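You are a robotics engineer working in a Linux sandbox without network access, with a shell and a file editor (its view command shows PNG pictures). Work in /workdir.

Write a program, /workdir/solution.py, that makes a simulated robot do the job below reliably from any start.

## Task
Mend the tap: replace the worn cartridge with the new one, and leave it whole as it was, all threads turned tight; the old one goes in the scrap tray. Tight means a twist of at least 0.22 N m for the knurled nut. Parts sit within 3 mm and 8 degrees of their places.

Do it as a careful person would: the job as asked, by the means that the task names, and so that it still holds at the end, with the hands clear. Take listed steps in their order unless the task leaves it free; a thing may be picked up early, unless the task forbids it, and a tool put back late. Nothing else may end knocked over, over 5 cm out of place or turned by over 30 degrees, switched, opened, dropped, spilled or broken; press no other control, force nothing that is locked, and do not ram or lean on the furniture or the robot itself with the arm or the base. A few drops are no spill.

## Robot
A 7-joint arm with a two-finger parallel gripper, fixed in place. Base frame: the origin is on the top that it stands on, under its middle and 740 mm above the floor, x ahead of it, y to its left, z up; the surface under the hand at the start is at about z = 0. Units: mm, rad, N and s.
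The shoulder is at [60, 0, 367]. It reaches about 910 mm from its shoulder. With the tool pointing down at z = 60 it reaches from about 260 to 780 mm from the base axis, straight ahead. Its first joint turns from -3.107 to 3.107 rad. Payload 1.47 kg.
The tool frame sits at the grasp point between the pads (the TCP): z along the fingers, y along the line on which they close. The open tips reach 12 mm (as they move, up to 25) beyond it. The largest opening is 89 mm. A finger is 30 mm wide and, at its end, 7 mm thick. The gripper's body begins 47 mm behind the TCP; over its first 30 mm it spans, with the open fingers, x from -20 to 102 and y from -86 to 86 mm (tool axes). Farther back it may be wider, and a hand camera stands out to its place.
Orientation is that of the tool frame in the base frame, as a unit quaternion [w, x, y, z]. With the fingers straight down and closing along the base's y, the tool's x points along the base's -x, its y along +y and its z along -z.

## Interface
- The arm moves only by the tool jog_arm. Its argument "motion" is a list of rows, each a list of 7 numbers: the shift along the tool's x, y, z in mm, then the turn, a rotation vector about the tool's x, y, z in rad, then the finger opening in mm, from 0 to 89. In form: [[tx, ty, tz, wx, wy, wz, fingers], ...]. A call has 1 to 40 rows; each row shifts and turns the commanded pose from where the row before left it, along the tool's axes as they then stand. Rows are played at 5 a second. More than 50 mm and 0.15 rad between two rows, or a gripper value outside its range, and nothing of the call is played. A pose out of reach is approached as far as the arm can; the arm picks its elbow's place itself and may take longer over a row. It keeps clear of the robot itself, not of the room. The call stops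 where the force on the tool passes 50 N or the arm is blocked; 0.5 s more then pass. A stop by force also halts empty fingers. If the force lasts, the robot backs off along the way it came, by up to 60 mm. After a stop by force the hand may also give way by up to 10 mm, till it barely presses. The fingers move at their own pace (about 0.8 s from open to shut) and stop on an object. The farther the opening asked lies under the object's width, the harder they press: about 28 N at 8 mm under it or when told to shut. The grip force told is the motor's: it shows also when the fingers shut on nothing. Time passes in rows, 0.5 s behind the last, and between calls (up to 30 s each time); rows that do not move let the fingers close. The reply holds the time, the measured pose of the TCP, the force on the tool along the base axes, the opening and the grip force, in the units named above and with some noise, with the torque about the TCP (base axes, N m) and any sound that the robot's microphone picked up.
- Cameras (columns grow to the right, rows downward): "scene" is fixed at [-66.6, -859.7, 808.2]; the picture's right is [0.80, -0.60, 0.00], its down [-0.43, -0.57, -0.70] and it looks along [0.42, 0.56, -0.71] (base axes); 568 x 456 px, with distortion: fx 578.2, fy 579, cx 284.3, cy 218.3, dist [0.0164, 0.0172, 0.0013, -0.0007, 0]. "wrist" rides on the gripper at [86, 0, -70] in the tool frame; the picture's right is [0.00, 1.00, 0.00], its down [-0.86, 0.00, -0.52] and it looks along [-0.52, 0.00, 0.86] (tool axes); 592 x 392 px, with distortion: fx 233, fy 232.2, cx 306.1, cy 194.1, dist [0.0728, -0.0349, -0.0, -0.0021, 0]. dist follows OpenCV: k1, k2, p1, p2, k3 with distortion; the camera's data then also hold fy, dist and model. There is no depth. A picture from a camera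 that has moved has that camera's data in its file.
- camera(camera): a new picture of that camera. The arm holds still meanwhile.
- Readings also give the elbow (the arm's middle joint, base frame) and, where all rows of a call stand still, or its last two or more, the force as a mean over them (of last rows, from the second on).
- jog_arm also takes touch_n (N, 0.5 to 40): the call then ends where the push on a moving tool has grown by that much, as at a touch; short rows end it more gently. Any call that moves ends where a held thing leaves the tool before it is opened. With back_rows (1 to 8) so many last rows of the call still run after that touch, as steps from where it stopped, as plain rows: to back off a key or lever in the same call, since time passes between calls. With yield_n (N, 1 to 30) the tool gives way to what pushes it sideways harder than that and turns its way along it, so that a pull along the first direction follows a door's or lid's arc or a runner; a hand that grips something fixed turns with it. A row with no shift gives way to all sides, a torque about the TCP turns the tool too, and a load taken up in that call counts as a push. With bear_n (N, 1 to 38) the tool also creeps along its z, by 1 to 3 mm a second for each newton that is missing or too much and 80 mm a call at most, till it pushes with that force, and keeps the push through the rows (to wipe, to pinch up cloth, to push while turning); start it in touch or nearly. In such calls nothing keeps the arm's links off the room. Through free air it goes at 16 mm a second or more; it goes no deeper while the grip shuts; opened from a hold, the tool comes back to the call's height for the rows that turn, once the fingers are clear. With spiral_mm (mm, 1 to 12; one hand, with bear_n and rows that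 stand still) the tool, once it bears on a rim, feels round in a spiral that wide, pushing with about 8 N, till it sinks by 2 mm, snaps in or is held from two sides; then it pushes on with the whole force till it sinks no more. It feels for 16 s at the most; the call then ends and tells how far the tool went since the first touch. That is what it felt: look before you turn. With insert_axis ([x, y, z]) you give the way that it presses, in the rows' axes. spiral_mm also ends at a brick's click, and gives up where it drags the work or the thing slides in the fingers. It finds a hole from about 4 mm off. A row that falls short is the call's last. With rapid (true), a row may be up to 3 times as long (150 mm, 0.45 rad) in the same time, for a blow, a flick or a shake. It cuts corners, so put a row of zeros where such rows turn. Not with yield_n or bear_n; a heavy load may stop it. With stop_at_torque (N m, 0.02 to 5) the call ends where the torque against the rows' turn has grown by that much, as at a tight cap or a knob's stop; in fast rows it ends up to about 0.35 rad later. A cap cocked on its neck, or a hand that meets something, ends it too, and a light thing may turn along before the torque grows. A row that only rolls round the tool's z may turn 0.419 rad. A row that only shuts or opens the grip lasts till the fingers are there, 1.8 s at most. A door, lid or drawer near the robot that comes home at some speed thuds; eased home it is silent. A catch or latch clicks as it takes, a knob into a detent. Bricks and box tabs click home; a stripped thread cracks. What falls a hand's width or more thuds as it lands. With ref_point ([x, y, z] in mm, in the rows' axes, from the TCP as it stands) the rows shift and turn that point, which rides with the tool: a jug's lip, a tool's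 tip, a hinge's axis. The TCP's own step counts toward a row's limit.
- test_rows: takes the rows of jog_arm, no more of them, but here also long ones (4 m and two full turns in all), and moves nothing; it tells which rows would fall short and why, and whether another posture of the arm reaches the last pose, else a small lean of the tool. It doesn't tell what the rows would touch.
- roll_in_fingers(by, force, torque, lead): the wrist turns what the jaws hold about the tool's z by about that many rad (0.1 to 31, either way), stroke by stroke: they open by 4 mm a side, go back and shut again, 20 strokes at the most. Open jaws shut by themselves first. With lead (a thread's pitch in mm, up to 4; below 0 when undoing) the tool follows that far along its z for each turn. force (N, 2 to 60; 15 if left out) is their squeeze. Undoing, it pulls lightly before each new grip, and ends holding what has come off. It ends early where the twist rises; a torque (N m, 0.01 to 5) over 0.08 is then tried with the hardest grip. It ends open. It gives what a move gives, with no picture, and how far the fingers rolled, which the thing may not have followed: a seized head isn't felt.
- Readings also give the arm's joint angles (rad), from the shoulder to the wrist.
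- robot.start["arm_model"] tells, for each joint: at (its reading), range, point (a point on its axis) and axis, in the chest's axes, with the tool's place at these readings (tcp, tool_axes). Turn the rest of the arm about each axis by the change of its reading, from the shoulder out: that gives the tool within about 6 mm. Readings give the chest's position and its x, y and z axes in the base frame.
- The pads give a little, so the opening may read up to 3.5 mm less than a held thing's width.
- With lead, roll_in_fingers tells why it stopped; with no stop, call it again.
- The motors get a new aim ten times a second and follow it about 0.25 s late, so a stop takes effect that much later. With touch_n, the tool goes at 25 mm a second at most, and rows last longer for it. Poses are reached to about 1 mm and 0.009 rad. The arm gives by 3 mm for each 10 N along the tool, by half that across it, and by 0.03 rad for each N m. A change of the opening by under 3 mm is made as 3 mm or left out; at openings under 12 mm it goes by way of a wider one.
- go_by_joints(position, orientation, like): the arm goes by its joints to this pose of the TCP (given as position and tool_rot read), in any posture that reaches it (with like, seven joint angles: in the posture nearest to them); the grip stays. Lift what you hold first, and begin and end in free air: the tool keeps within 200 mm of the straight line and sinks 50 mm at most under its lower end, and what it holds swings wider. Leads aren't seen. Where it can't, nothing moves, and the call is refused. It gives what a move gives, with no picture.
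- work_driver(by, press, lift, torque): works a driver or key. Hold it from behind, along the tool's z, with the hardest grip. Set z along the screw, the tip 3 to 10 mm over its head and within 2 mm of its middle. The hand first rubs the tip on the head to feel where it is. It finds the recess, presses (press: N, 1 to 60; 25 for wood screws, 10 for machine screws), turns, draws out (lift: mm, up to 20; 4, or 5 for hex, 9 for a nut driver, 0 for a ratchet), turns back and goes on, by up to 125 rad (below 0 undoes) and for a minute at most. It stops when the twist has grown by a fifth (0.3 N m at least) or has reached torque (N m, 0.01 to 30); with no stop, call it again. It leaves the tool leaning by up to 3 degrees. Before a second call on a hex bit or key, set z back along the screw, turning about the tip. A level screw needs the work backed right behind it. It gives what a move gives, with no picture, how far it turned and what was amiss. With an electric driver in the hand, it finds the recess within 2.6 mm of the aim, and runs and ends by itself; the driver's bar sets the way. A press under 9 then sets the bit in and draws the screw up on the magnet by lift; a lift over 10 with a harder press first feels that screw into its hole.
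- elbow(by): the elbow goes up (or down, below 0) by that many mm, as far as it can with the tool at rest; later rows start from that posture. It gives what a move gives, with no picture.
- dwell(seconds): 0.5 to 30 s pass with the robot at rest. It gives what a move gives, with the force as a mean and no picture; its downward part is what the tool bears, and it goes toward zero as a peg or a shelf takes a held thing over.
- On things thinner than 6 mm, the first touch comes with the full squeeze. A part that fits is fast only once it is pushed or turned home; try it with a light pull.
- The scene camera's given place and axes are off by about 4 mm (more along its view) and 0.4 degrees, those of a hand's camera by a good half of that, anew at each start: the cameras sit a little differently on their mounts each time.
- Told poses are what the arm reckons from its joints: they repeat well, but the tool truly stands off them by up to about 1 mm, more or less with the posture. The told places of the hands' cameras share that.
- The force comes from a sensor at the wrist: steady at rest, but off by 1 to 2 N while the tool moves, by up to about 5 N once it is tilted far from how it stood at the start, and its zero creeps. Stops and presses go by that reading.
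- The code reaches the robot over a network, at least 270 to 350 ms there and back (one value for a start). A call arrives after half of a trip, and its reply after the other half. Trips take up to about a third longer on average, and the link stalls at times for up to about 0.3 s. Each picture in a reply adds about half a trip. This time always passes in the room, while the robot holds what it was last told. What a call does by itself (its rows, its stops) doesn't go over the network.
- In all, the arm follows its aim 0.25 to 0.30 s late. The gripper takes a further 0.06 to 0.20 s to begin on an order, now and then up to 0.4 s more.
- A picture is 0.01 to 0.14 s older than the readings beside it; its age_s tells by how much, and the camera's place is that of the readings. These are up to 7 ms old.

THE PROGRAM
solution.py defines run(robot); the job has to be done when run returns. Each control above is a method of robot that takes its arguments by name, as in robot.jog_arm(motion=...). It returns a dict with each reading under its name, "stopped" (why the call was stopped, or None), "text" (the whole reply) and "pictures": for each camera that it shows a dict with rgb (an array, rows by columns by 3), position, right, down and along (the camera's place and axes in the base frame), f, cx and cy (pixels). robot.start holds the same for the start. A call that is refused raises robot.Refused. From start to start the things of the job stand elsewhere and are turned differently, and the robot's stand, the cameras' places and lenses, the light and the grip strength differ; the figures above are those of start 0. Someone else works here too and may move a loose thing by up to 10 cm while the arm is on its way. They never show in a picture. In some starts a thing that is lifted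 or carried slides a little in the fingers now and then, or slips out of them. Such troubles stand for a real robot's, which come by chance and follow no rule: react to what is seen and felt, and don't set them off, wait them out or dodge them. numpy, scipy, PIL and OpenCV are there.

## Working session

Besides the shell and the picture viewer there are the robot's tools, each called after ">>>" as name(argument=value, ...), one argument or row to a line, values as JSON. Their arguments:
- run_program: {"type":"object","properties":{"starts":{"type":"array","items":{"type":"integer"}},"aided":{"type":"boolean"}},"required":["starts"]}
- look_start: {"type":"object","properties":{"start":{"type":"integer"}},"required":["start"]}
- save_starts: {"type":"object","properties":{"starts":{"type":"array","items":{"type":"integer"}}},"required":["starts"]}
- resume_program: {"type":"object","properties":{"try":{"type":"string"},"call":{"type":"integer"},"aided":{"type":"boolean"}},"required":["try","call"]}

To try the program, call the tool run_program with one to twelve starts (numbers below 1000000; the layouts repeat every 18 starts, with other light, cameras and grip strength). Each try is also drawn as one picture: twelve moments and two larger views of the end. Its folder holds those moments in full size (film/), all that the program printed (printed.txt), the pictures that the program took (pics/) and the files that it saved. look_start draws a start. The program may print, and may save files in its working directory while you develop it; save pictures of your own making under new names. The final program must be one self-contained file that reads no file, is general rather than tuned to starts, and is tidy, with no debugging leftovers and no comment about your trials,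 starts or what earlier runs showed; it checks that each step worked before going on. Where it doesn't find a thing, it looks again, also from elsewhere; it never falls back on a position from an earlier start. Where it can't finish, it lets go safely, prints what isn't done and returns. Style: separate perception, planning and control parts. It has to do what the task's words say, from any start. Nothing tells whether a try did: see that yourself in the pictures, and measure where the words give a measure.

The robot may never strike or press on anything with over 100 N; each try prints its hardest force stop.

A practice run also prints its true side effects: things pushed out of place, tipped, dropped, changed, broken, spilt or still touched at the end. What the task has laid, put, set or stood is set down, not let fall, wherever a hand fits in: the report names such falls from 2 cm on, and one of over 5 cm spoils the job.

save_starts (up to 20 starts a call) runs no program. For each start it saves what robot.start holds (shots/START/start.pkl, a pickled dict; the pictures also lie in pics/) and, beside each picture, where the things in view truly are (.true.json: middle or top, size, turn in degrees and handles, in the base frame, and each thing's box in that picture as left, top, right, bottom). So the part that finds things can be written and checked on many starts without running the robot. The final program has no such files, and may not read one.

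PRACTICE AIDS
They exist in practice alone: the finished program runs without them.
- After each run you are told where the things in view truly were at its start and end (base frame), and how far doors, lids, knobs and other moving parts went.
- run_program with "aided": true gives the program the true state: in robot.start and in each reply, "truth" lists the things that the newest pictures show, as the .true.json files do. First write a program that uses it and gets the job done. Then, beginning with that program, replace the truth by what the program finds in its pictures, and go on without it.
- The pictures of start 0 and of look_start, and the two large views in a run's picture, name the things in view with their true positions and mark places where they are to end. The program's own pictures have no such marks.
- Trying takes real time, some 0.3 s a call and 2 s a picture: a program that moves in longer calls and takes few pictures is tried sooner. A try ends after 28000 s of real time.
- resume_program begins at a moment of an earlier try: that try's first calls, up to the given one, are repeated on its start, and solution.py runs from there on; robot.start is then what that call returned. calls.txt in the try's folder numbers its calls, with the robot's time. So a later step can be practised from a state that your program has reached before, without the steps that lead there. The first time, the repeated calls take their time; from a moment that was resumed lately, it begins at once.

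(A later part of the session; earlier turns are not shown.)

```bash
cd /workdir; cat src/e_arm.py; sed -n 1,300p src/f_job.py
```

```text
# ======================================================================================
# Control
# ======================================================================================

FLIP = np.array([1.0, -1.0, -1.0])      # between the hand's axes and the robot's tool axes
SLIPPED, SHORT, BALKED = "left the tool", "out of reach", "near the robot's body"
SQUEEZE = 7.5                           # by how much the fingers are told to close beyond a part's width


class Trouble(Exception):
    """A step did not work."""


class Unreached(Trouble):
    """The arm cannot get to a pose."""


class Missed(Trouble):
    """The fingers did not get a part."""

    def __init__(self, part, how="was not where the fingers reached for it"):
        super().__init__(f"the {part.name} {how}")
        self.part = part


class Dropped(Missed):
    """The held part has left the fingers."""

    def __init__(self, part):
        super().__init__(part, "slipped out of the fingers")


class Arm:
    """Moves the hand between poses, and notices when it is stopped or loses what it holds."""

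    def __init__(self, robot):
        self.robot = robot
        self.opening = 89.0
        self.holding = None
        self.sounds = []
        self._note(robot.start)
        self.mount = self.pose.inverse() @ told_camera(robot.start["pictures"]["wrist"])

    def _note(self, reply):
        w, x, y, z = reply["tool_rot"]
        self.pose = Pose(np.array(reply["position"], float), Rotation.from_quat([x, y, z, w]).as_matrix() * FLIP)
        self.gap, self.force = reply["finger_gap"], reply["contact_force"]
        self.joints, self.elbow = reply["joint angles"], np.array(reply["elbow"], float)
        self.roll = self.joints[6]
        self.stopped = reply["stopped"] or SHORT * any(key.startswith(SHORT) for key in reply)
        if reply.get("heard"):
            self.sounds.append(str(reply["heard"]))
        if self.holding and (SLIPPED in self.stopped or self.gap < self.opening + 2.5):
            part, self.holding = self.holding, None
            raise Dropped(part)
        return self.stopped

    def heard_snap(self):
        """Whether a part has snapped home since the last time of asking, and has not popped off again."""
        sounds, self.sounds = " ".join(self.sounds), []
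        return sounds.rfind("snap") > sounds.rfind("pop")

    def look(self, camera="wrist"):
        picture = self.robot.camera(camera=camera)["pictures"][camera]
        if camera == "wrist":
            return View(picture, self.pose @ self.mount, self.pose)
        return View(picture, told_camera(picture))

    def _rows(self, poses):
        rows, before = [], self.pose
        for pose in poses:
            step = before.inverse() @ pose
            turn = Rotation.from_matrix(step.R).as_rotvec()
            rows.append([*map(float, step.p * FLIP), *map(float, turn * FLIP), self.opening])
            before = pose
        return rows

    def _play(self, rows, **options):
        for first in range(0, len(rows), 40):
            if self._note(self.robot.jog_arm(motion=rows[first:first + 40], **options)):
                break
        return self.stopped

    def _still(self, count=1):
        return [[0, 0, 0, 0, 0, 0, self.opening]] * count

    def reaches(self, poses):
        sparse = poses[::-1][::int(np.ceil(len(poses) / 30))][::-1]
        return not self.robot.test_rows(motion=self._rows(sparse)).get("would fall short")

    def _go(self, poses, step, **options):
        """Plays the way through the poses. It goes on where empty fingers come off a thing or the arm only balks."""
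        for _ in range(8):
            poses = [pose for start, goal in zip([self.pose] + poses, poses) for pose in line(start, goal, step)]
            stop = self._play(self._rows(poses) + self._still(), **options)
            if SLIPPED not in stop and BALKED not in stop:
                break
            poses, step = poses[np.argmin([np.linalg.norm(pose.p - self.pose.p) for pose in poses]):], min(step, 12.0)
        return stop

    def follow(self, poses):
        """Goes through the poses and comes to rest."""
        stop = self._go(poses, 45.0)
        if stop and stop != SHORT:
            raise Trouble(f"the arm was {stop.split(';')[0]}")
        if stop and np.linalg.norm(self.pose.p - poses[-1].p) > 10:
            raise Unreached("a pose is out of the arm's reach")

    def move(self, goal, step=30.0):
        self.follow(line(self.pose, goal, step))

    def rise(self, by, step=20.0):
        self.follow([drawn_in(pose) for pose in line(self.pose, self.pose.shifted(UP * by), step)])

    def straighten(self):
        if abs(self.pose.pitch) > 0.05:
            self.follow([drawn_in(pose) for pose in line(self.pose, level(self.pose), 30.0)])

    @property
    def elbow_aside(self):
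        return abs((self.elbow - SHOULDER) @ turn_z(heading(self.pose.p))[:, 1]) > 120

    @property
    def twisted(self):
        """Whether the forearm has turned over or the shoulder has wound up, which brings joints near their ends."""
        return abs(self.joints[4]) > 1.7 or abs(self.joints[0] - heading(self.pose.p)) > 1.3

    def raise_elbow(self):
        self._note(self.robot.elbow(by=300))

    def go_by_joints(self, goal):
        """Goes to a pose in the arm's usual posture; the hand swings, so it has to be high over the table."""
        x, y, z, w = Rotation.from_matrix(goal.R * FLIP).as_quat()
        like = [heading(goal.p), -0.3, 0.0, 2.2, 0.0, 1.2, wrist_roll(goal)]
        with suppress(self.robot.Refused):
            self._note(self.robot.go_by_joints(position=goal.p.tolist(), orientation=[w, x, y, z], like=like))

    def feel(self, goal, touch, step=5.0, **options):
        """Goes straight toward the goal until it touches something; tells whether it did."""
        return bool(self._go([goal], step, touch_n=touch, **options))

    def settle(self, goal, tolerance=0.35):
        """Creeps the last bit onto a pose."""
        for _ in range(5):
            miss = goal.p - self.pose.p
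            if np.hypot(*miss[:2]) < tolerance and abs(miss[2]) < 0.8 and abs(wrap(goal.yaw - self.pose.yaw)) < 0.012:
                break
            self.move(goal)

    def fingers(self, opening):
        self.opening = float(min(opening, 89))
        self._play(self._still())

    def grip(self, part, width):
        """Shuts the fingers on a part where it has about that width."""
        self.fingers(width - SQUEEZE)
        self._play(self._still(2))
        if abs(self.gap - width) > 4:
            raise Missed(part)
        self.holding = part

    def comes_up(self, part):
        """Tries the part between the fingers with a pull that is too light to pop it off, and lowers it again."""
        self._play(self._still(3))
        start, free = self.pose, self.force[2]
        self.fingers(part.width - SQUEEZE)
        self._play(self._still(3))
        for _ in range(10):
            if free - self.force[2] > 5:
                return False
            self._play([[0, 0, -0.5, 0, 0, 0, self.opening]] + self._still(3))
        self.move(start, step=1.0)
        return True

    def release(self, opening):
        self.holding = None
        self.fingers(opening)

    def press(self, force):
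        """Pushes down with the fingertips, and lifts them off again."""
        self._play(self._still(10), bear_n=force)
        self._play(self._rows(line(self.pose, self.pose.shifted(UP * 10), 5.0)) + self._still())

    def wiggle(self, turn):
        """Turns the held part about the hand's axis while it bears lightly on what is under it."""
        count = int(np.ceil(abs(turn) / 0.02))
        self._play([[0, 0, 0, 0, 0, -turn / count, self.opening]] * count, bear_n=5, yield_n=1.5, stop_at_torque=0.3)

    def swivel(self, point, turn):
        """Turns the held part slowly about the upright through a point, up to a stop; returns how far it went."""
        axis, start = Pose.of(*point), self.pose
        angles = np.linspace(0, turn, int(abs(turn) / 0.012) + 2)[1:]
        poses = [axis @ Pose.of(0, 0, 0, angle) @ axis.inverse() @ start for angle in angles]
        self._play(self._rows(poses), stop_at_torque=0.08)
        return wrap(self.pose.yaw - start.yaw)

    def feel_round(self):
        """Lets a held part that bears on a rim find its way in."""
        self._play(self._still(5), bear_n=9, spiral_mm=3)

    def screw(self, turn, force, torque):
        """Turns the nut between the jaws, clockwise if turn is above 0; returns why it stopped."""
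        lead = float(np.sign(turn) * THREAD_PITCH)
        return self._note(self.robot.roll_in_fingers(by=turn, force=force, torque=torque, lead=lead))


# ======================================================================================
# The job
# ======================================================================================

SURE, FAINT = 0.55, 0.35    # support from which a part counts as seen: anywhere, and where it is expected
DISTINCT, PLAUSIBLE = 0.24, 0.18    # clearness of a find that ends a search, and of the best one that a search accepts
CLEAR = 155.0               # a part whose foot is this high passes over the cartridge's stem
TRIES = 5
# The hand's place and yaw over the board for the first views.
SURVEY = ((20, 0, 345, 0), (60, 130, 345, 1.3), (90, -130, 345, 2.4), (0, 0, 250, 1.4), (0, 0, 195, 0))


class Job:
    def __init__(self, robot):
        self.robot = robot
        self.arm = Arm(robot)
        self.plan = Planner()
        self.held = None            # pose of the held part in the hand
        self.gripped = None         # the same as a free fit told it when the part was gripped

    # ---------------------------------------------------------------- looking and going

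    def look(self):
        view = self.arm.look()
        if self.plan.tap and view.hand.p[2] > 130:
            self.plan.space.carve(view, self.plan.tap)
        return view

    def route(self, goal):
        if not self.arm.holding:
            return self.plan.route(self.arm.pose, self.arm.roll, goal, hand_points(self.arm.gap))
        *better, last = self.plan.carriages(self.arm.pose, self.arm.roll, goal, self.arm.holding, self.held)
        return next(filter(self.arm.reaches, better), last)

    def untwist(self):
        """Takes the hand aloft, where the arm can change to its usual posture."""
        aloft = self.plan.lookout(polar(heading(self.arm.pose.p), 370, 0), 420)
        with suppress(Unreached):
            self.arm.follow(self.route(aloft))
        if self.arm.pose.p[2] > 300:
            self.arm.go_by_joints(aloft)

    def limber(self):
        """Keeps the empty arm in its usual posture."""
        if self.arm.holding:
            return
        if self.arm.elbow_aside:
            self.arm.raise_elbow()
        if self.arm.twisted or self.arm.elbow_aside:
            self.untwist()

    def travel(self, goal):
        self.limber()
        self.arm.follow(self.route(goal))

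    def look_from(self, hand):
        """A view from that hand pose, or from as near to it as the arm gets."""
        with suppress(Unreached):
            self.travel(hand)
        return self.look()

    def above(self, hand):
        """The pose over a hand pose from which it is looked at and approached."""
        if self.arm.holding:
            return drawn_in(hand.shifted(UP * CARRY_HEIGHT))
        return drawn_in(backed(hand, np.clip((150 - hand.p[2]) / np.cos(hand.pitch), 55, 130)))

    def choose(self, hands):
        """The first of the hand poses that the arm can get to, if need be from another posture."""
        for prepare in (self.limber, self.untwist):
            prepare()
            for hand in hands[:12]:
                if self.arm.reaches(self.route(self.above(hand)) + [hand]):
                    return hand
        raise Trouble("the arm reaches no fitting pose")

    def descend(self, hand, part=None):
        """Lowers the hand with care; part is the loose one that it goes for."""
        if self.arm.feel(hand, touch=7):
            self.plan.hindered.append(hand)
            raise Missed(part, "was not reached") if part else Trouble("something is in the hand's way")

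    def survey(self):
        """Finds the tap and the tray, sets the camera right and maps the room."""
        self.plan = Planner()
        scene = self.arm.look("scene")
        board = find_board(scene) or self.seek(find_board)
        side = np.sign(wrist_roll(board))
        views = []
        for x, y, z, yaw in SURVEY:
            hand = Pose.of(*board.at([x, y * side, z]), board.yaw + side * yaw)
            views.append(self.look_from(drawn_in(hand, nearest=280.0 if z > 300 else 0.0)))
        dots, score = find_dots(views[-2:], board.p, 45, HANDLE.home + DOT_HEIGHT)
        flipped = abs(wrap(dots.yaw - board.yaw)) > np.pi / 2
        tap, mount, support = calibrate(views, Pose.of(*dots.p[:2], 0, board.yaw + np.pi * flipped), self.arm.mount)
        if score < 0.12 or support < SURE:
            raise Trouble("the tap was not made out")
        self.arm.mount, self.plan.tap = mount, tap
        self.plan.places = {part: self.plan.home(part) for part in (HANDLE, DOME, NUT, WORN)}
        self.plan.tray = find_tray(scene)
        for view in [scene] + views:
            self.plan.space.carve(view, tap)
        self.plan.space.explain(self.plan.blocks())
        self.spot(NEW, views, tap.p, 420)

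    def seek(self, finder):
        """Looks over the whole table, with both cameras, for the board or the tray."""
        start = heading(self.arm.pose.p)
        for direction in sorted(np.arange(-1.6, 1.7, 0.8), key=lambda direction: abs(direction - start)):
            view = self.look_from(self.plan.lookout(polar(direction, 430, 0), 345, roll=2.4))
            found = finder(view) or finder(self.arm.look("scene"))
            if found:
                return found
        raise Trouble("the tap or the tray was not found")

    def spot(self, part, views, centre, reach):
        """Notes where the views show a loose part; tells whether they do."""
        found = []
        for view in views:
            place, support = find_part(view, part, centre, reach, 0.0)
            if place is None or support < SURE or self.plan.ground(place.p):
                for ground in (TRAY_FLOOR, BOARD_TOP):
                    place, support = find_part(view, part, centre, reach, ground)
                    if place is not None and self.plan.ground(place.p) == ground and support >= SURE:
                        break
                else:
                    continue
            found.append((support / np.linalg.norm(view.camera.p - place.p), place))
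        if found:
            self.plan.note(part, max(found, key=lambda entry: entry[0])[1], self.plan.places.get(part))
        return bool(found)

    def inspect(self, part, point):
        """Looks at a point from three sides; returns the likeliest pose of a part there and its clearness."""
        views = [self.look_from(hand) for hand in self.plan.viewpoints(point, self.arm.roll)]
        place, score = find_body(views, part, point)
        if self.plan.on_tap(place):
            if part not in CARTRIDGES or place.tilt < JAMMED:
                place = at_height(self.plan.tap, place.p[2])
        elif place.tilt < LEANING:
            place = Pose.of(*place.p[:2], self.plan.ground(place.p), place.yaw)
        return place, score

    def sightings(self, part, stations):
        """Looks down from some stations, and yields the points where a part seems to be."""
        for centre, height, roll in stations:
            view = self.look_from(self.plan.lookout(centre, height, roll))
            place, support = find_part(view, part, centre, height, 0.0)
            if support >= SURE:
                yield place.p
            yield from find_strays(view, part, centre, 1.3 * height, self.plan.in_sight)[:2]
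            if FAINT <= support < SURE:
                yield place.p

    def leads(self, part, last):
        """Yields points where a part may be: round its last place, anywhere, on the board, on the tap."""
        tap = self.plan.tap
        on_tap = [tap.at(UP * height) for height in (part.entry - 4, part.rest - 2)]
        if last is not None:
            if part in CARTRIDGES and self.plan.off_axis(last) < 25:
                yield from on_tap
            yield from self.sightings(part, [(last.p, 200, roll) for roll in (0.0, 2.2, -2.2)])
            yield last.p * [1, 1, 0]
        around = tap.at([[0, 0, 0], [150, 180, 0], [150, -180, 0], [-100, -200, 0], [-100, 200, 0], [330, 0, 0]])
        yield from self.sightings(part, [(centre, 290, roll) for roll in (0.0, 2.2) for centre in around])
        yield from (tap.at([0, y, 0]) for y in (-55, 55, -110, 110))
        yield from on_tap[::-1]

    def search(self, part):
        """Finds a part, however it lies."""
        last, self.plan.lost = self.plan.places.pop(part, None), part
        taken = [place.p for place in self.plan.places.values() if not self.plan.on_tap(place)]
        best = (None, PLAUSIBLE)
        self.arm.fingers(89)
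        for point in self.leads(part, last):
            if all(np.linalg.norm(point - other) > 25 for other in taken):
                taken.append(point)
                best = max(best, self.inspect(part, point), key=lambda find: find[1])
                if best[1] >= DISTINCT:
                    break
        if best[0] is None:
            raise Trouble(f"the {part.name} was not found")
        self.plan.note(part, best[0], last)

    def see_tray(self):
        """Finds the tray anew, rising till the camera shows it."""
        for _ in range(3):
            tray = find_tray(self.look(), self.plan.tray.p, 180, 2.0)
            if tray:
                return tray
            self.arm.rise(45)
        return self.seek(find_tray)

    def see_lug(self):
        """Looks straight down on the new cartridge to see which way its lug points; False if it is not there."""
        for roll in (0.0, 2.0, -2.0):
            hand = Pose.of(*self.plan.places[NEW].p[:2], 190, heading(self.plan.places[NEW].p) - roll)
            view = self.look_from(drawn_in(hand @ Pose.of(-self.arm.mount.p[0], 0, 0), nearest=240.0))
            if self.spot(NEW, [view], self.plan.places[NEW].p, 130):
                self.plan.places[NEW], score = find_lug([view], self.plan.places[NEW])
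                if score > 0.25:
                    return True
        return False

    def note_grip(self, part, place):
        """Shuts the fingers on a part that stands at about place, and sees how it lies in them."""
        self.arm.grip(part, part.width)
        del self.plan.places[part]
        view = self.look()
        centred = place.shifted(-view.hand.R[:, 1] * view.hand.local(place.at(UP * part.hold))[1])
        seen, support = fit_part(view, part, centred, STANDING)
        place = seen if support >= FAINT and not self.plan.on_tap(place) else centred
        self.held = view.hand.inverse() @ place
        self.gripped = view.hand.inverse() @ fit_part(view, part, place, IN_FINGERS)[0]
        return view

    def check_hold(self):
        """Sees whether the held part has slid in the fingers; returns its pose, and whether that was seen."""
        if self.gripped is None:
            return self.arm.pose @ self.held, False
        part, view = self.arm.holding, self.look()
        seen, support = find_slide(view, part, view.hand @ self.gripped)
        seen = view.hand.inverse() @ seen
        slide = seen @ self.gripped.inverse()
        sure = support >= FAINT and part is not WORN
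        if sure and (np.linalg.norm(seen.p - self.gripped.p) > 1.5 or slide.tilt > 0.01):
            self.held, self.gripped = slide @ self.held, seen
        return view.hand @ self.held, sure

    # ---------------------------------------------------------------- taking and setting down

    def take_loose(self, part):
        """Picks up a loose part. One that has fallen or is cramped is first stood on free table, unless it is scrap."""
        if part not in self.plan.places:
            self.search(part)
        for _ in range(TRIES + 1):
            if self.is_on_tap(part):
                raise Trouble(f"the {part.name} has fallen onto the tap")
            place = self.plan.places[part]
            if place.tilt > LEANING or self.plan.on_tap(place) or self.plan.cramped(part):
                self.take_awkward(part)
                if part is WORN:
                    return
                self.park()
            elif (part is not NEW or self.see_lug()) and self.take_standing(part):
                return
            self.search(part)
        raise Trouble(f"the {part.name} does not stay standing in its place")

    def take_standing(self, part):
        """Picks up a part that stands on the table, looking on the way down; False if it is not seen there."""
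        hand = self.choose(self.plan.grasps(part))
        self.arm.fingers(part.opening)
        self.travel(self.above(hand))
        for stage, lift in enumerate((part.height + 48 - part.hold, 0.0, None)):
            before = self.plan.places[part]
            place, support = fit_part(self.look(), part, before, STANDING)
            if support >= FAINT and np.linalg.norm(place.p - before.p) < 8:
                self.plan.places[part] = place
                hand = grasp_pose(part, place, hand.yaw + wrap(place.yaw - before.yaw), hand.pitch)
            elif stage < 2:
                self.plan.hindered.append(hand)
                self.arm.move(self.above(hand))
                return False
            if lift is not None:
                self.descend(backed(hand, lift), part)
        self.arm.settle(hand, tolerance=0.7)
        self.note_grip(part, self.plan.places[part])
        self.arm.move(drawn_in(backed(self.arm.pose, 40)), step=8.0)
        return True

    def take_awkward(self, part):
        """Picks up a part as it lies, from whichever side there is room."""
        place = self.plan.places[part]
        hand = self.choose(self.plan.awkward_grasps(part))
        width = span(part, hand.inverse() @ place)
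        self.arm.fingers(width + PLAY)
        self.travel(self.above(hand))
        self.descend(backed(hand, 45), part)
        self.arm.settle(backed(hand, 45), tolerance=1.0)
        self.descend(hand, part)
        self.arm.settle(hand, tolerance=1.0)
        self.arm.grip(part, width)
        del self.plan.places[part]
        held = self.arm.pose.inverse() @ place
        self.held, self.gripped = held.shifted([0, -held.at(UP * part.height / 2)[1], 0]), None
        self.arm.rise(8, step=4.0)
        self.arm.move(drawn_in(backed(self.arm.pose, 45 + 70 * is_steep(hand))), step=8.0)
        self.arm.straighten()

    def reach_round(self, part, yaws):
        """Brings the open fingers down round a part on the tap."""
        hand = at_height(self.plan.tap_pose(part, yaws), self.plan.places[part].p[2] + part.hold)
        self.arm.fingers(part.opening)
        self.travel(self.above(hand))
        self.descend(hand, part if part in CARTRIDGES else None)
        self.arm.settle(hand)
```

```bash
cd /workdir; sed -n 300,602p src/f_job.py; cat dev/hook.py dev/x5.py; cat /tmp/x.py
```

```text
    def take_from_tap(self, part, yaws):
        self.reach_round(part, yaws)
        return self.note_grip(part, self.plan.places[part])

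    def set_down(self, hand):
        """Lowers the held part until it bears, and lets go; False if it meets something too soon."""
        part = self.arm.holding
        self.arm.feel(hand.shifted(UP * 20), touch=5)
        for _ in range(4):
            height = self.arm.pose.p[2]
            if not self.arm.feel(hand.shifted(-UP * 10), touch=3.5, step=1.5) or height - self.arm.pose.p[2] < 1.5:
                break
        place, seen = self.check_hold()
        ground = self.plan.ground(place.at(UP * WAIST))
        if underside(part, place) - ground > (5 if seen else 22):
            self.arm.move(self.above(hand))
            return False
        standing = Pose.of(*place.at(UP * WAIST)[:2], ground, place.yaw)
        self.plan.places[part] = place if place.tilt > LEANING else standing
        self.arm.release(self.arm.gap + (PLAY if part is WORN else 26))
        if is_steep(hand):
            self.arm.move(drawn_in(backed(self.arm.pose, 45)), step=6.0)
        self.arm.rise(max(part.height + 45 - self.arm.pose.p[2], 50))
        self.arm.straighten()
        return True

    def park(self):
        """Stands the held part on free table."""
        part = self.arm.holding
        for _ in range(TRIES):
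            hand = self.choose(self.plan.parkings(part, self.held, self.arm.pose))
            spot = (hand @ self.held).at(UP * WAIST)
            self.travel(self.above(hand))
            view = self.look()
            self.plan.tray = find_tray(view, spot, 250, 3.0) or self.plan.tray
            for other, place in list(self.plan.places.items()):
                if not self.plan.on_tap(place) and place.tilt < LEANING and np.linalg.norm(place.p - spot) < 200:
                    self.spot(other, [view], place.p, 120)
            if min(block.distance(spot) for block in self.plan.blocks()) < 45:
                continue
            if self.set_down(hand):
                return
            self.plan.strangers.append(Block.rod(spot, spot + 20 * UP, 30.0))
        raise Trouble(f"no room was found for the {part.name}")

    def recover(self, trouble):
        """Gets the hand free and learns where the part that it had or wanted is now."""
        if self.arm.holding:
            self.lift_clear()
            return self.park()
        hand = self.arm.pose
        self.arm.fingers(max(self.arm.gap, trouble.part.opening) if isinstance(trouble, Missed) else self.arm.gap + 16)
        with suppress(Unreached):
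            self.arm.move(self.above(hand))
        self.arm.rise(max(190 - self.arm.pose.p[2], 5))
        self.arm.straighten()
        if isinstance(trouble, Dropped):
            self.plan.places[trouble.part] = self.fallen_onto_tap(trouble.part, hand) or at_height(hand, 0)
            if self.is_on_tap(trouble.part):
                return
        if isinstance(trouble, Missed):
            self.search(trouble.part)

    def fallen_onto_tap(self, part, hand):
        """The place of a part that has dropped from the hand onto the tap, or None."""
        off_axis = self.plan.off_axis(hand)
        if part is WORN:
            return self.plan.home(part) if off_axis < 10 else None
        if off_axis > 40:
            return None
        view = self.look()
        fits = [fit_part(view, part, self.plan.tap.shifted(UP * height), ASKEW, reaches=(8, 5, 2.5, 1.5))
                for height in (part.rest, part.entry, part.entry + 12)]
        place, support = max(fits, key=lambda fit: fit[1])
        return at_height(self.plan.tap, place.p[2]) if support >= SURE and self.plan.on_tap(place) else None

    def attempt(self, step, *parts):
        """Does a step, and does it again after each mishap; a slip counts less, since it comes by chance."""
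        trouble, failures = None, 0.0
        while failures < TRIES:
            try:
                if trouble:
                    self.recover(trouble)
                return step(*parts)
            except (Trouble, self.robot.Refused) as error:
                trouble = error
                failures += 0.25 if isinstance(trouble, Dropped) else 1.0
                print(f"Mishap: {trouble}.")
        raise trouble

    # ---------------------------------------------------------------- the steps

    def is_on_tap(self, part):
        place = self.plan.places.get(part)
        return place is not None and self.plan.on_tap(place) and place.tilt < JAMMED

    def pull_off(self, part):
        """Pulls the handle or the dome off the tap and parks it."""
        if not self.is_on_tap(part):
            return
        fast = self.plan.places[part].p[2] == part.home
        view = self.take_from_tap(part, (0, np.pi) if part is HANDLE else (np.pi / 2, -np.pi / 2))
        if fast:
            self.plan.tap = at_height(Pose((view.hand @ self.held).p, self.plan.tap.R), 0)
        if fast and part is DOME:
            seen, support = fit_part(view, part, self.plan.home(part), STANDING)
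            bias = view.hand.R.T @ (seen.p - self.plan.home(part).p)
            if support >= SURE and np.linalg.norm(bias) < 3:
                self.arm.mount = self.arm.mount.shifted(-bias)
                self.gripped = self.gripped.shifted(-bias)
        self.arm.rise(18, step=1.5)
        self.lift_clear()
        self.park()

    def lift_clear(self):
        self.arm.rise(max(CLEAR - (self.arm.pose @ self.held).p[2], 5), step=5.0)

    def unscrew(self):
        """Turns the nut off the tap, unless it only lies there, and parks it."""
        if not self.is_on_tap(NUT):
            return
        self.reach_round(NUT, YAWS)
        if self.plan.places[NUT].p[2] < NUT.rest - 2.5 or not self.arm.comes_up(NUT):
            self.arm.opening = 0.0
            if not any("come off" in self.arm.screw(-2 * np.pi, force=30, torque=1.0) for _ in range(6)):
                raise Trouble("the nut does not come off")
        place, _ = fit_part(self.look(), NUT, at_height(self.plan.tap, self.arm.pose.p[2] - NUT.hold), ON_AXIS)
        self.note_grip(NUT, place)
        self.lift_clear()
        self.park()

    def scrap(self):
        """Takes the worn cartridge to the scrap tray."""
        if self.is_on_tap(WORN):
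            self.take_from_tap(WORN, YAWS)
            self.arm.rise(45, step=3.0)
        else:
            self.take_loose(WORN)
        self.plan.tray = self.plan.tray or self.seek(find_tray)
        for _ in range(TRIES):
            hand = self.choose(self.plan.scrappings(self.held, self.arm.pose))
            self.travel(self.above(hand))
            self.plan.tray = self.see_tray()
            if self.plan.tray_holds(hand @ self.held, 6) and self.set_down(hand):
                break
        else:
            raise Trouble("the worn cartridge could not be set down in the tray")
        self.search(WORN)
        if not self.plan.in_tray(self.plan.places[WORN].at(UP * 25), 6):
            raise Trouble("the worn cartridge is not in the tray")

    def put_on(self, part):
        """Brings a part to rest on the tap; ends with the open fingers round it."""
        if self.is_on_tap(part):
            if self.plan.places[part].p[2] < part.rest + 1.8:
                return self.reach_round(part, (0, np.pi))
            self.take_from_tap(part, (0, np.pi))
            self.lift_clear()
            self.park()
        self.take_loose(part)
        if self.held.tilt > 0.15:
            self.park()
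            self.take_loose(part)
        yaw = self.plan.tap_pose(part, YAWS).yaw + self.held.yaw if part is NUT else self.plan.tap.yaw
        self.bring_over_tap(part, yaw)
        askew = wrap(self.sink(part).yaw - yaw)
        if part is NEW:         # its lug has play in the slot, and the handle will point as it does
            self.arm.swivel(self.plan.tap.p, 0.3)
            self.arm.swivel(self.plan.tap.p, -self.arm.swivel(self.plan.tap.p, -0.4) / 2)
        elif part is HANDLE and abs(askew) > 0.02:
            self.arm.swivel(self.plan.tap.p, -askew)
        self.plan.places[part] = self.plan.tap.shifted(UP * part.rest)
        self.arm.release(part.opening)

    def bring_over_tap(self, part, yaw):
        """Carries the held part to just over its seat, and makes up for any slide in the fingers."""
        def hand_for(height):
            return Pose.of(*self.plan.tap.p[:2], height, yaw) @ self.held.inverse()
        self.travel(hand_for(part.entry + 18 if part is NEW else CLEAR))
        self.check_hold()
        if self.held.tilt > 0.15:
            raise Trouble(f"the {part.name} has tilted in the fingers")
        self.arm.settle(at_height(hand_for(0), self.arm.pose.p[2]), tolerance=1.0)
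        self.descend(hand_for(part.entry + 7))
        self.check_hold()
        self.arm.settle(hand_for(part.entry + 7))

    def sink(self, part):
        """Lowers the held part until it rests on the tap, easing it in where it catches."""
        turns = [0.06, -0.12, 0.18, -0.24, 0.3, -0.36] if part in (HANDLE, NEW) else []
        rounds = 2
        while True:
            way = (self.arm.pose @ self.held).p[2] - part.rest + 4
            self.arm.feel(self.arm.pose.shifted(-UP * way), touch=9, step=1.0, yield_n=1.5)
            place, _ = self.check_hold()
            above = place.p[2] - part.rest
            if above < 1.8:
                return place
            if turns and (part is HANDLE or above < 10):
                self.arm.wiggle(turns.pop(0) * (1 if part is HANDLE else 1.6))
            elif rounds:
                rounds -= 1
                self.arm.feel_round()
            else:
                raise Trouble(f"the {part.name} does not go onto the tap")

    def height_on_tap(self, part):
        """How far above its home the camera shows a part on the tap; against glare it looks again from higher up."""
        for _ in range(3):
            place, support = fit_part(self.look(), part, at_height(self.plan.places[part], part.home), ON_AXIS,
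                                      reaches=(8, 5, 2.5, 1.5))
            if support >= FAINT * (0.5 if part is NUT else 1):      # the cartridge hides half of the nut
                self.plan.places[part] = place
                return place.p[2] - part.home
            self.arm.rise(15)
        raise Trouble(f"the {part.name} is not seen on the tap")

    def fit_cartridge(self):
        self.put_on(NEW)
        self.arm.rise(50)

    def fit_nut(self):
        self.put_on(NUT)
        self.arm.settle(Pose.of(*self.plan.tap.at(UP * (NUT.rest + NUT.hold)), self.arm.pose.yaw))
        for _ in range(8):
            stop = self.arm.screw(2 * np.pi, force=20, torque=NUT_TORQUE)
            if stop:
                break
        self.arm.fingers(NUT.opening)
        if self.height_on_tap(NUT) > (NUT.rest - NUT.home) / 2 or "rose to the torque" not in stop:
            self.unscrew()
            raise Trouble("the nut did not turn down tight")
        self.arm.rise(50)

    def press(self, part, force):
        """Presses on the dome or the handle with the fingertips; tells whether it snapped home."""
        over = Pose.of(*self.plan.tap.at(UP * (part.rest + part.height + 32)), self.arm.pose.yaw)
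        self.arm.move(over)
        self.arm.settle(over, tolerance=0.7)
        self.arm.feel(over.shifted(-UP * 14), touch=3, step=1.5)
        self.arm.press(force)
        self.arm.rise(12)
        return self.arm.heard_snap()

    def press_on(self, part):
        """Puts the dome or the handle on and presses it home; where no snap is heard, a light pull tries it."""
        self.put_on(part)
        self.arm.rise(part.height + 38 - part.hold)
        self.arm.fingers(14 if part is HANDLE else 28)
        self.arm.heard_snap()
        if not any(self.press(part, force) for force in (24, 30, 36)):
            self.reach_round(part, (0, np.pi))
            if self.arm.comes_up(part):
                raise Trouble(f"the {part.name} did not snap home")
            self.arm.fingers(part.opening)
            self.arm.rise(part.height + 38 - part.hold)
        self.arm.fingers(part.opening)
        if self.height_on_tap(part) > 3:
            raise Trouble(f"the {part.name} sits too high")
        if part is HANDLE and abs(wrap(self.plan.places[part].yaw - self.plan.tap.yaw)) > 0.14:
            self.pull_off(part)
            raise Trouble("the handle sat askew")

    def let_go(self):
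        """Sets down whatever is still held, and lifts the hand clear."""
        with suppress(Trouble, self.robot.Refused):
            if self.arm.holding:
                self.lift_clear()
                self.park()
        with suppress(Trouble, self.robot.Refused):
            if self.arm.holding:
                self.arm.feel(at_height(self.arm.pose, 20), touch=4)
        with suppress(Trouble, self.robot.Refused):
            self.arm.release(self.arm.gap + 26)
            self.arm.rise(max(240 - self.arm.pose.p[2], 10))

    def run(self):
        steps = {"finding the tap": (self.survey,),
                 "pulling off the handle": (self.pull_off, HANDLE),
                 "pulling off the dome cover": (self.pull_off, DOME),
                 "undoing the nut": (self.unscrew,),
                 "scrapping the worn cartridge": (self.scrap,),
                 "fitting the new cartridge": (self.fit_cartridge,),
                 "tightening the nut": (self.fit_nut,),
                 "pressing on the dome cover": (self.press_on, DOME),
                 "pressing on the handle": (self.press_on, HANDLE)}
        undone = list(steps)
        for name, (step, *parts) in steps.items():
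            try:
                self.attempt(step, *parts)
                undone.remove(name)
            except (Trouble, self.robot.Refused) as error:
                print(f"Gave up {name}: {error}.")
                self.let_go()
                if step != self.scrap or self.is_on_tap(WORN):
                    break
        self.let_go()
        print(f"Not done: {'; '.join(undone)}." if undone else "The tap is mended.")


def run(robot):
    Job(robot).run()


import builtins as _b, pickle as _pk, sys as _sys, time as _time, traceback as _tb
np.set_printoptions(precision=1, suppress=True, linewidth=200)
_log = open('log.txt', 'w')
def _p(*a): _b.print(*a, file=_log, flush=True)
def print(*a): _p('PRINT', *a); _b.print(*a)
_S = dict(n=0, truth={}, t=0, depth=0, calls=0, job=None)
_NAMES = {'handle': 'tap handle'}
def _true(part):
    t = _S['truth'].get(_NAMES.get(part.name, part.name))
    if not t: return None
    c = np.array(t['centre'], float); y = np.radians(t['yaw'] - 90); f = np.array([np.cos(y), np.sin(y), 0])
    c -= f * (27.5 if part is HANDLE else 1.5 if part in CARTRIDGES else 0); c[2] -= part.height / 2
    return Pose.of(*c, y), t['tilt']
def _err(part, pose):
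    t = _true(part)
    if t is None or pose is None: return ''
    return 'err %s %.0fdeg tilt %s' % (_S['job'].arm.pose.R.T @ (pose.p - t[0].p), np.degrees(wrap(pose.yaw - t[0].yaw)), t[1])
_note0 = Arm._note
def _note(self, reply):
    _S['t'] = reply['t']; _S['last'] = reply
    if reply['stopped']: _p('  ' * _S['depth'] + '| stop:', reply['stopped'].replace('the force on the tool changed by as much as was asked','TOUCH').split(';')[0][:70], np.array(reply['position']), np.array(reply['contact_force']), reply['finger_gap'])
    for k in reply:
        if k.startswith('out of') and reply[k] != 'row 1': _p('  ' * _S['depth'] + '| SHORT', reply[k], np.array(reply['position']))
    if reply.get('heard') : _p('  ' * _S['depth'] + '| heard:', reply['heard'])
    return _note0(self, reply)
Arm._note = _note
_look0 = Arm.look
def _look(self, camera='wrist'):
    f = _sys._getframe(1)
    while f.f_code.co_name in ('look', '<listcomp>', '_w', 'look_from'): f = f.f_back
    rep = self.robot.camera(camera=camera); rb = self.robot; self.robot = type('R', (), dict(camera=lambda s, camera: rep))(); v = _look0(self, camera); self.robot = rb; _S['n'] += 1
    _S['truth'] = {t['name']: t for t in rep.get('truth') or []}
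    d = dict(rep['pictures'][camera]); d['rgb'] = cv2.imencode('.png', np.asarray(d['rgb']))[1]
    j = _S['job']
    d.update(hand=(self.pose.p, self.pose.R), camera=(v.camera.p, v.camera.R), truth=rep.get('truth'), gap=self.gap, holding=self.holding and self.holding.name,
             tap=j.plan.tap and (j.plan.tap.p, j.plan.tap.R), places={k.name: (q.p, q.R) for k, q in j.plan.places.items()}, held=j.held and (j.held.p, j.held.R))
    _pk.dump(d, open('%03d_%s.pkl' % (_S['n'], f.f_code.co_name), 'wb'))
    return v
Arm.look = _look
_fit0 = fit_part
def fit_part(view, part, pose, spread, **k):
    r = _fit0(view, part, pose, spread, **k)
    if _sys._getframe(1).f_code.co_name != '<listcomp>' and not _sys._getframe(1).f_code.co_name.startswith('find_'):
        _p('  ' * _S['depth'] + '| #%d fit' % _S['n'], part.name, 'sup %.2f' % r[1], 'moved', r[0].p - pose.p, 'tilt %.1f' % np.degrees(r[0].tilt), _err(part, r[0]))
    return r
_find0 = find_part
def find_part(view, part, *a):
    r = _find0(view, part, *a); _p('  ' * _S['depth'] + '| #%d find' % _S['n'], part.name, a[1:], 'sup %.2f' % r[1], r[0] and r[0].p, _err(part, r[0])); return r
_slide0 = find_slide
def find_slide(view, part, pose):
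    r = _slide0(view, part, pose); _p('  ' * _S['depth'] + '| #%d slide' % _S['n'], part.name, 'sup %.2f' % r[1], 'moved', view.hand.R.T @ (r[0].p - pose.p), 'tilt %.1f' % np.degrees(r[0].tilt), _err(part, r[0])); return r
_car0 = Planner.carriages
def _car(self, *a):
    r = _car0(self, *a)
    if _sys._getframe(2).f_code.co_name == 'travel': _p('  ' * _S['depth'] + '| way', ' '.join('%d,%d,%d' % tuple(self.tap.local((q @ a[-1]).p)) for q in r[0]))
    return r
Planner.carriages = _car
_body0 = find_body
def find_body(views, part, point):
    r = _body0(views, part, point); t = _S['truth'].get(_NAMES.get(part.name, part.name))
    _p('  ' * _S['depth'] + '| #%d body' % (_S['n'] - 2), part.name, point, 'sup %.2f tilt %.0f' % (r[1], np.degrees(r[0].tilt)), 'TRUE', t and (t['tilt'], r[0].at(UP * part.height / 2) - t['centre'])); return r
_str0 = find_strays
def find_strays(*a):
    r = _str0(*a); t = _S['truth'].get(_NAMES.get(a[1].name, a[1].name)); _p('  ' * _S['depth'] + '| #%d strays' % _S['n'], r[:4, :2].round().tolist(), 'TRUE', t and t['centre']); return r
_lug0 = find_lug
def find_lug(*a):
    r = _lug0(*a); _p('  ' * _S['depth'] + '| #%d lug %.2f' % (_S['n'], r[1]), _err(NEW, r[0])); return r
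def _show(x):
    if isinstance(x, Pose): return '%s y%.0f p%.0f r%.1f' % (x.p, np.degrees(x.yaw), np.degrees(x.pitch), wrist_roll(x))
    return x.name if isinstance(x, Part) else repr(x)[:30] if isinstance(x, (bool, float, str, int)) else ''
def _wrap(cls, name):
    fn = getattr(cls, name)
    def _w(self, *a, **k):
        if cls is Job: _S['job'] = self
        _p('  ' * _S['depth'] + '%s t=%.0f' % (name, _S['t']), *map(_show, a)); _S['depth'] += 1
        try:
            r = fn(self, *a, **k)
            if _show(r): _p('  ' * _S['depth'] + '->', _show(r))
            if name == 'note_grip': _p('  ' * _S['depth'] + 'held', _show(self.held), 'gap', self.arm.gap)
            if name == 'travel' and abs(self.arm.roll - wrist_roll(self.arm.pose)) > 0.5: _p('  ' * _S['depth'] + 'ROLL', self.arm.roll, _S['last']['elbow'])
            if name == 'travel' and abs(self.arm.joints[0] - heading(self.arm.pose.p)) > 0.7: _p('  ' * _S['depth'] + 'WOUND', self.arm.joints, _S['last']['elbow'])
            return r
        except Exception as e:
            _p('  ' * _S['depth'] + 'RAISED', type(e).__name__, e); raise
        finally: _S['depth'] -= 1
    setattr(cls, name, _w)
for _n, _f in list(vars(Job).items()):
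    if callable(_f) and _n not in ('__init__', 'look', 'route', 'above', 'descend', 'is_on_tap', 'attempt', 'limber', 'look_from', 'leads', 'sightings'): _wrap(Job, _n)
for _n in ('wiggle', 'feel_round', 'press', 'go_by_joints', 'swivel', 'raise_elbow'): _wrap(Arm, _n)
_run0 = run
def run(robot):
    try: _run0(robot)
    except Exception: _p(_tb.format_exc()); _b.print('EXC', _tb.format_exc()[-250:])
    _b.print('t', _S['t'], 'looks', _S['n'], 'cpu %.0f' % _time.process_time())

def _load(robot):
    d=_pk.load(open('/workdir/dev/state.pkl','rb'))
    robot.start = {**robot.start, "pictures": robot.camera(camera="wrist")["pictures"]}
    job=Job(robot); _S['job']=job; P=job.plan
    P.space.empty=d['empty']; P.tap=Pose(*d['tap']); P.tray=Pose(*d['tray']); job.arm.mount=Pose(*d['mount'])
    P.places={p:Pose(*d['places'][p.name]) for p in (HANDLE,DOME,NUT,WORN,NEW) if p.name in d['places']}
    if 'held' in d: job.held=Pose(*d['held'])
    return job
def run(robot):
    job=_load(robot); arm=job.arm
    job.plan.places.update({NUT:Pose.of(401,260,0),DOME:Pose.of(419,121,0),HANDLE:Pose.of(340,160,0,np.radians(135))})
    job.plan.places[WORN]=job.plan.home(WORN)
    job.attempt(job.scrap)
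```

```bash
cd /workdir; ls runs | tail -8; ls runs/060*/ | head -80; grep -v "^ *travel\|WOUND\|ROLL" runs/060*/log.txt | cut -c1-190 | head -90
```

```text
056_start292
056_start293
057_start283
057_start287
057_start290
058_start287
059_start283
060_start283
001_inspect.pkl
002_inspect.pkl
003_inspect.pkl
004_inspect.pkl
005_inspect.pkl
006_inspect.pkl
007_sightings.pkl
008_sightings.pkl
009_inspect.pkl
010_inspect.pkl
011_inspect.pkl
012_sightings.pkl
013_inspect.pkl
014_inspect.pkl
015_inspect.pkl
016_sightings.pkl
017_sightings.pkl
018_sightings.pkl
019_sightings.pkl
020_sightings.pkl
021_inspect.pkl
022_inspect.pkl
023_inspect.pkl
024_sightings.pkl
025_sightings.pkl
026_sightings.pkl
027_sightings.pkl
028_sightings.pkl
029_sightings.pkl
030_sightings.pkl
031_inspect.pkl
032_inspect.pkl
033_inspect.pkl
034_inspect.pkl
035_inspect.pkl
036_inspect.pkl
037_inspect.pkl
038_inspect.pkl
039_inspect.pkl
040_inspect.pkl
041_inspect.pkl
042_inspect.pkl
043_sightings.pkl
044_inspect.pkl
045_inspect.pkl
046_inspect.pkl
047_sightings.pkl
048_sightings.pkl
049_inspect.pkl
050_inspect.pkl
051_inspect.pkl
052_sightings.pkl
053_sightings.pkl
054_sightings.pkl
055_sightings.pkl
056_sightings.pkl
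057_inspect.pkl
058_inspect.pkl
059_inspect.pkl
060_sightings.pkl
061_sightings.pkl
062_sightings.pkl
063_sightings.pkl
064_inspect.pkl
065_inspect.pkl
066_inspect.pkl
067_inspect.pkl
068_inspect.pkl
069_inspect.pkl
070_inspect.pkl
071_inspect.pkl
072_inspect.pkl
073_inspect.pkl
074_inspect.pkl
075_inspect.pkl
076_inspect.pkl
077_inspect.pkl
078_inspect.pkl
079_see_tray.pkl
080_sightings.pkl
scrap t=339
  take_from_tap t=339 worn cartridge 
    reach_round t=339 worn cartridge 
    note_grip t=353 worn cartridge [406.7 -52.6  72. ] y135 p-0 r-2.5
      RAISED Missed the worn cartridge was not where the fingers reached for it
    RAISED Missed the worn cartridge was not where the fingers reached for it
  RAISED Missed the worn cartridge was not where the fingers reached for it
PRINT Mishap: the worn cartridge was not where the fingers reached for it.
recover t=356 
  search t=360 worn cartridge
    inspect t=362 worn cartridge 
      | #1 body worn cartridge [406.7 -52.6  98. ] sup 0.13 tilt 131 TRUE (20, array([-1.1, -5.5, -5.5]))
    inspect t=379 worn cartridge 
      | #4 body worn cartridge [406.7 -52.6  70. ] sup 0.18 tilt 21 TRUE (20, array([ 2.6, -1. ,  0.8]))
    | #7 find worn cartridge (200, 0.0) sup 0.20 [357.3 -47.8   0. ] err [-57.9  -1.3 -94.1] -127deg tilt 20
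    | #7 strays [] TRUE [414.0, -54.0, 127.0]
    | #8 find worn cartridge (200, 0.0) sup 0.37 [420. -23.  -0.] err [-26.2 -19.1 -94.1] -127deg tilt 20
    | #8 strays [] TRUE [414.0, -54.0, 127.0]
    inspect t=412 worn cartridge 
      | #9 body worn cartridge [420. -23.  -0.] sup 0.10 tilt 131 TRUE (20, array([-13.6, -24.5, -81.1]))
    | #12 find worn cartridge (200, 0.0) sup 0.29 [417.7 -70.5  -0. ] err [-14.7   4.2 -94.1] -127deg tilt 20
    | #12 strays [] TRUE [414.0, -54.0, 127.0]
    inspect t=435 worn cartridge 
      | #13 body worn cartridge [406.7 -52.6   0. ] sup 0.08 tilt 176 TRUE (20, array([ -1. ,  -0.7, -70.1]))
    | #16 find worn cartridge (290, 0.0) sup 0.29 [387.7 -47.4  -0. ] err [-27.8   4.1 -94.1] -127deg tilt 20
    | #16 strays [] TRUE [414.0, -54.0, 127.0]
    | #17 find worn cartridge (290, 0.0) sup 0.25 [ 339.3 -163.1    0. ] err [  -4.5 -131.7  -93.9] -127deg tilt 20
    | #17 strays [[405.0, 279.0]] TRUE [414.0, -54.0, 127.0]
    | #18 find worn cartridge (290, 0.0) sup 0.37 [410.8 255.6   0. ] err [132.4 280.6 -95.7] -127deg tilt 20
    | #18 strays [] TRUE [414.0, -54.0, 127.0]
    | #19 find worn cartridge (290, 0.0) sup 0.30 [ 611.6 -239.1   -0. ] err [ 190.7 -189.7  -94.8] -127deg tilt 20
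    | #19 strays [] TRUE [414.0, -54.0, 127.0]
    | #20 find worn cartridge (290, 0.0) sup 0.38 [ 293.8 -116.6    0. ] err [ -45.3 -128.5  -93.2] -127deg tilt 20
    | #20 strays [] TRUE [414.0, -54.0, 127.0]
    inspect t=479 worn cartridge 
      | #21 body worn cartridge [ 293.8 -116.6    0. ] sup 0.09 tilt 87 TRUE (20, array([-110.8,  -83.8, -105.5]))
    | #24 find worn cartridge (290, 0.0) sup 0.22 [389.8 -10.6  -0. ] err [ 25.1  45.1 -93.8] -127deg tilt 20
    | #24 strays [] TRUE [414.0, -54.0, 127.0]
    | #25 find worn cartridge (290, 0.0) sup 0.24 [470.9  53.3  -0. ] err [-116.3  -36.1  -94.5] -127deg tilt 20
    | #25 strays [] TRUE [414.0, -54.0, 127.0]
    | #26 find worn cartridge (290, 0.0) sup 0.39 [ 297.2 -117.6    0. ] err [132.5  16.2 -93.6] -127deg tilt 20
    | #26 strays [] TRUE [414.0, -54.0, 127.0]
    | #27 find worn cartridge (290, 0.0) sup 0.32 [405.3 259.3  -0. ] err [-307.9  -63.7  -95. ] -127deg tilt 20
    | #27 strays [] TRUE [414.0, -54.0, 127.0]
    | #28 find worn cartridge (290, 0.0) sup 0.27 [516.2  14.4  -0. ] err [-115.1   43.9  -93.7] -127deg tilt 20
    | #28 strays [] TRUE [414.0, -54.0, 127.0]
    | #29 find worn cartridge (290, 0.0) sup 0.31 [ 295.6 -125.1   -0. ] err [129.6  49.2 -93.5] -127deg tilt 20
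    | #29 strays [] TRUE [414.0, -54.0, 127.0]
    | #30 find worn cartridge (290, 0.0) sup 0.30 [384.3 249.6   0. ] err [-294.4   86.1  -92.7] -127deg tilt 20
    | #30 strays [] TRUE [414.0, -54.0, 127.0]
    inspect t=540 worn cartridge 
      | #31 body worn cartridge [445.7 -13.8   0. ] sup 0.13 tilt 91 TRUE (20, array([   5.6,  -30.2, -111.1]))
    inspect t=554 worn cartridge 
      | #34 body worn cartridge [367.7 -91.4   0. ] sup 0.15 tilt 90 TRUE (20, array([ -32.2,   18.1, -110.2]))
    inspect t=577 worn cartridge 
      | #37 body worn cartridge [484.7  25.    0. ] sup 0.14 tilt 82 TRUE (20, array([  81.4,  101.5, -110.6]))
    inspect t=599 worn cartridge 
        raise_elbow t=599
      | #40 body worn cartridge [ 328.8 -130.2    0. ] sup 0.17 tilt 156 TRUE (20, array([ -79.9, -107.4, -101.6]))
    RAISED Trouble the worn cartridge was not found
  RAISED Trouble the worn cartridge was not found
PRINT Mishap: the worn cartridge was not found.
recover t=623 
scrap t=633
  take_loose t=633 worn cartridge
    search t=633 worn cartridge
      | #43 find worn cartridge (290, 0.0) sup 0.36 [385.9 -42.2  -0. ] err [-30.6   9.  -94. ] -127deg tilt 20
      | #43 strays [] TRUE [414.0, -54.0, 127.0]
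      inspect t=640 worn cartridge 
        | #44 body worn cartridge [385.9 -42.2  -0. ] sup 0.13 tilt 172 TRUE (20, array([ -2. ,  -0.1, -61.4]))
      | #47 find worn cartridge (290, 0.0) sup 0.27 [ 339.4 -162.4    0. ] err [  -4.8 -131.   -94.1] -127deg tilt 20
      | #47 strays [] TRUE [414.0, -54.0, 127.0]
      | #48 find worn cartridge (290, 0.0) sup 0.36 [520.6  16.9   0. ] err [126.8  18.1 -93.9] -127deg tilt 20
      | #48 strays [] TRUE [414.0, -54.0, 127.0]
      inspect t=676 worn cartridge 
        | #49 body worn cartridge [520.6  16.9   0. ] sup 0.13 tilt 121 TRUE (20, array([ 88.3,  95.9, -94.2]))
      | #52 find worn cartridge (290, 0.0) sup 0.37 [518.4  15.4   0. ] err [105.8  67.8 -93.4] -127deg tilt 20
      | #52 strays [] TRUE [414.0, -54.0, 127.0]
      | #53 find worn cartridge (290, 0.0) sup 0.28 [ 341.2 -166.9    0. ] err [  23.4 -132.4  -93.1] -127deg tilt 20
      | #53 strays [] TRUE [414.0, -54.0, 127.0]
      | #54 find worn cartridge (290, 0.0) sup 0.00 None 
      | #54 strays [] TRUE [414.0, -54.0, 127.0]
      | #55 find worn cartridge (290, 0.0) sup 0.29 [432.8 -33.6   0. ] err [-27.9  -2.3 -94. ] -127deg tilt 20
      | #55 strays [] TRUE [414.0, -54.0, 127.0]
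      | #56 find worn cartridge (290, 0.0) sup 0.45 [ 338.5 -165.7   -0. ] err [111.   76.  -93.8] -127deg tilt 20
      | #56 strays [] TRUE [414.0, -54.0, 127.0]
      inspect t=732 worn cartridge 
        | #57 body worn cartridge [ 338.5 -165.7   -0. ] sup 0.16 tilt 156 TRUE (20, array([ -81.1, -107.3,  -89.2]))
      | #60 find worn cartridge (290, 0.0) sup 0.37 [407.5 260.2   0. ] err [-309.9  -61.2  -92.6] -127deg tilt 20
      | #60 strays [] TRUE [414.0, -54.0, 127.0]
```

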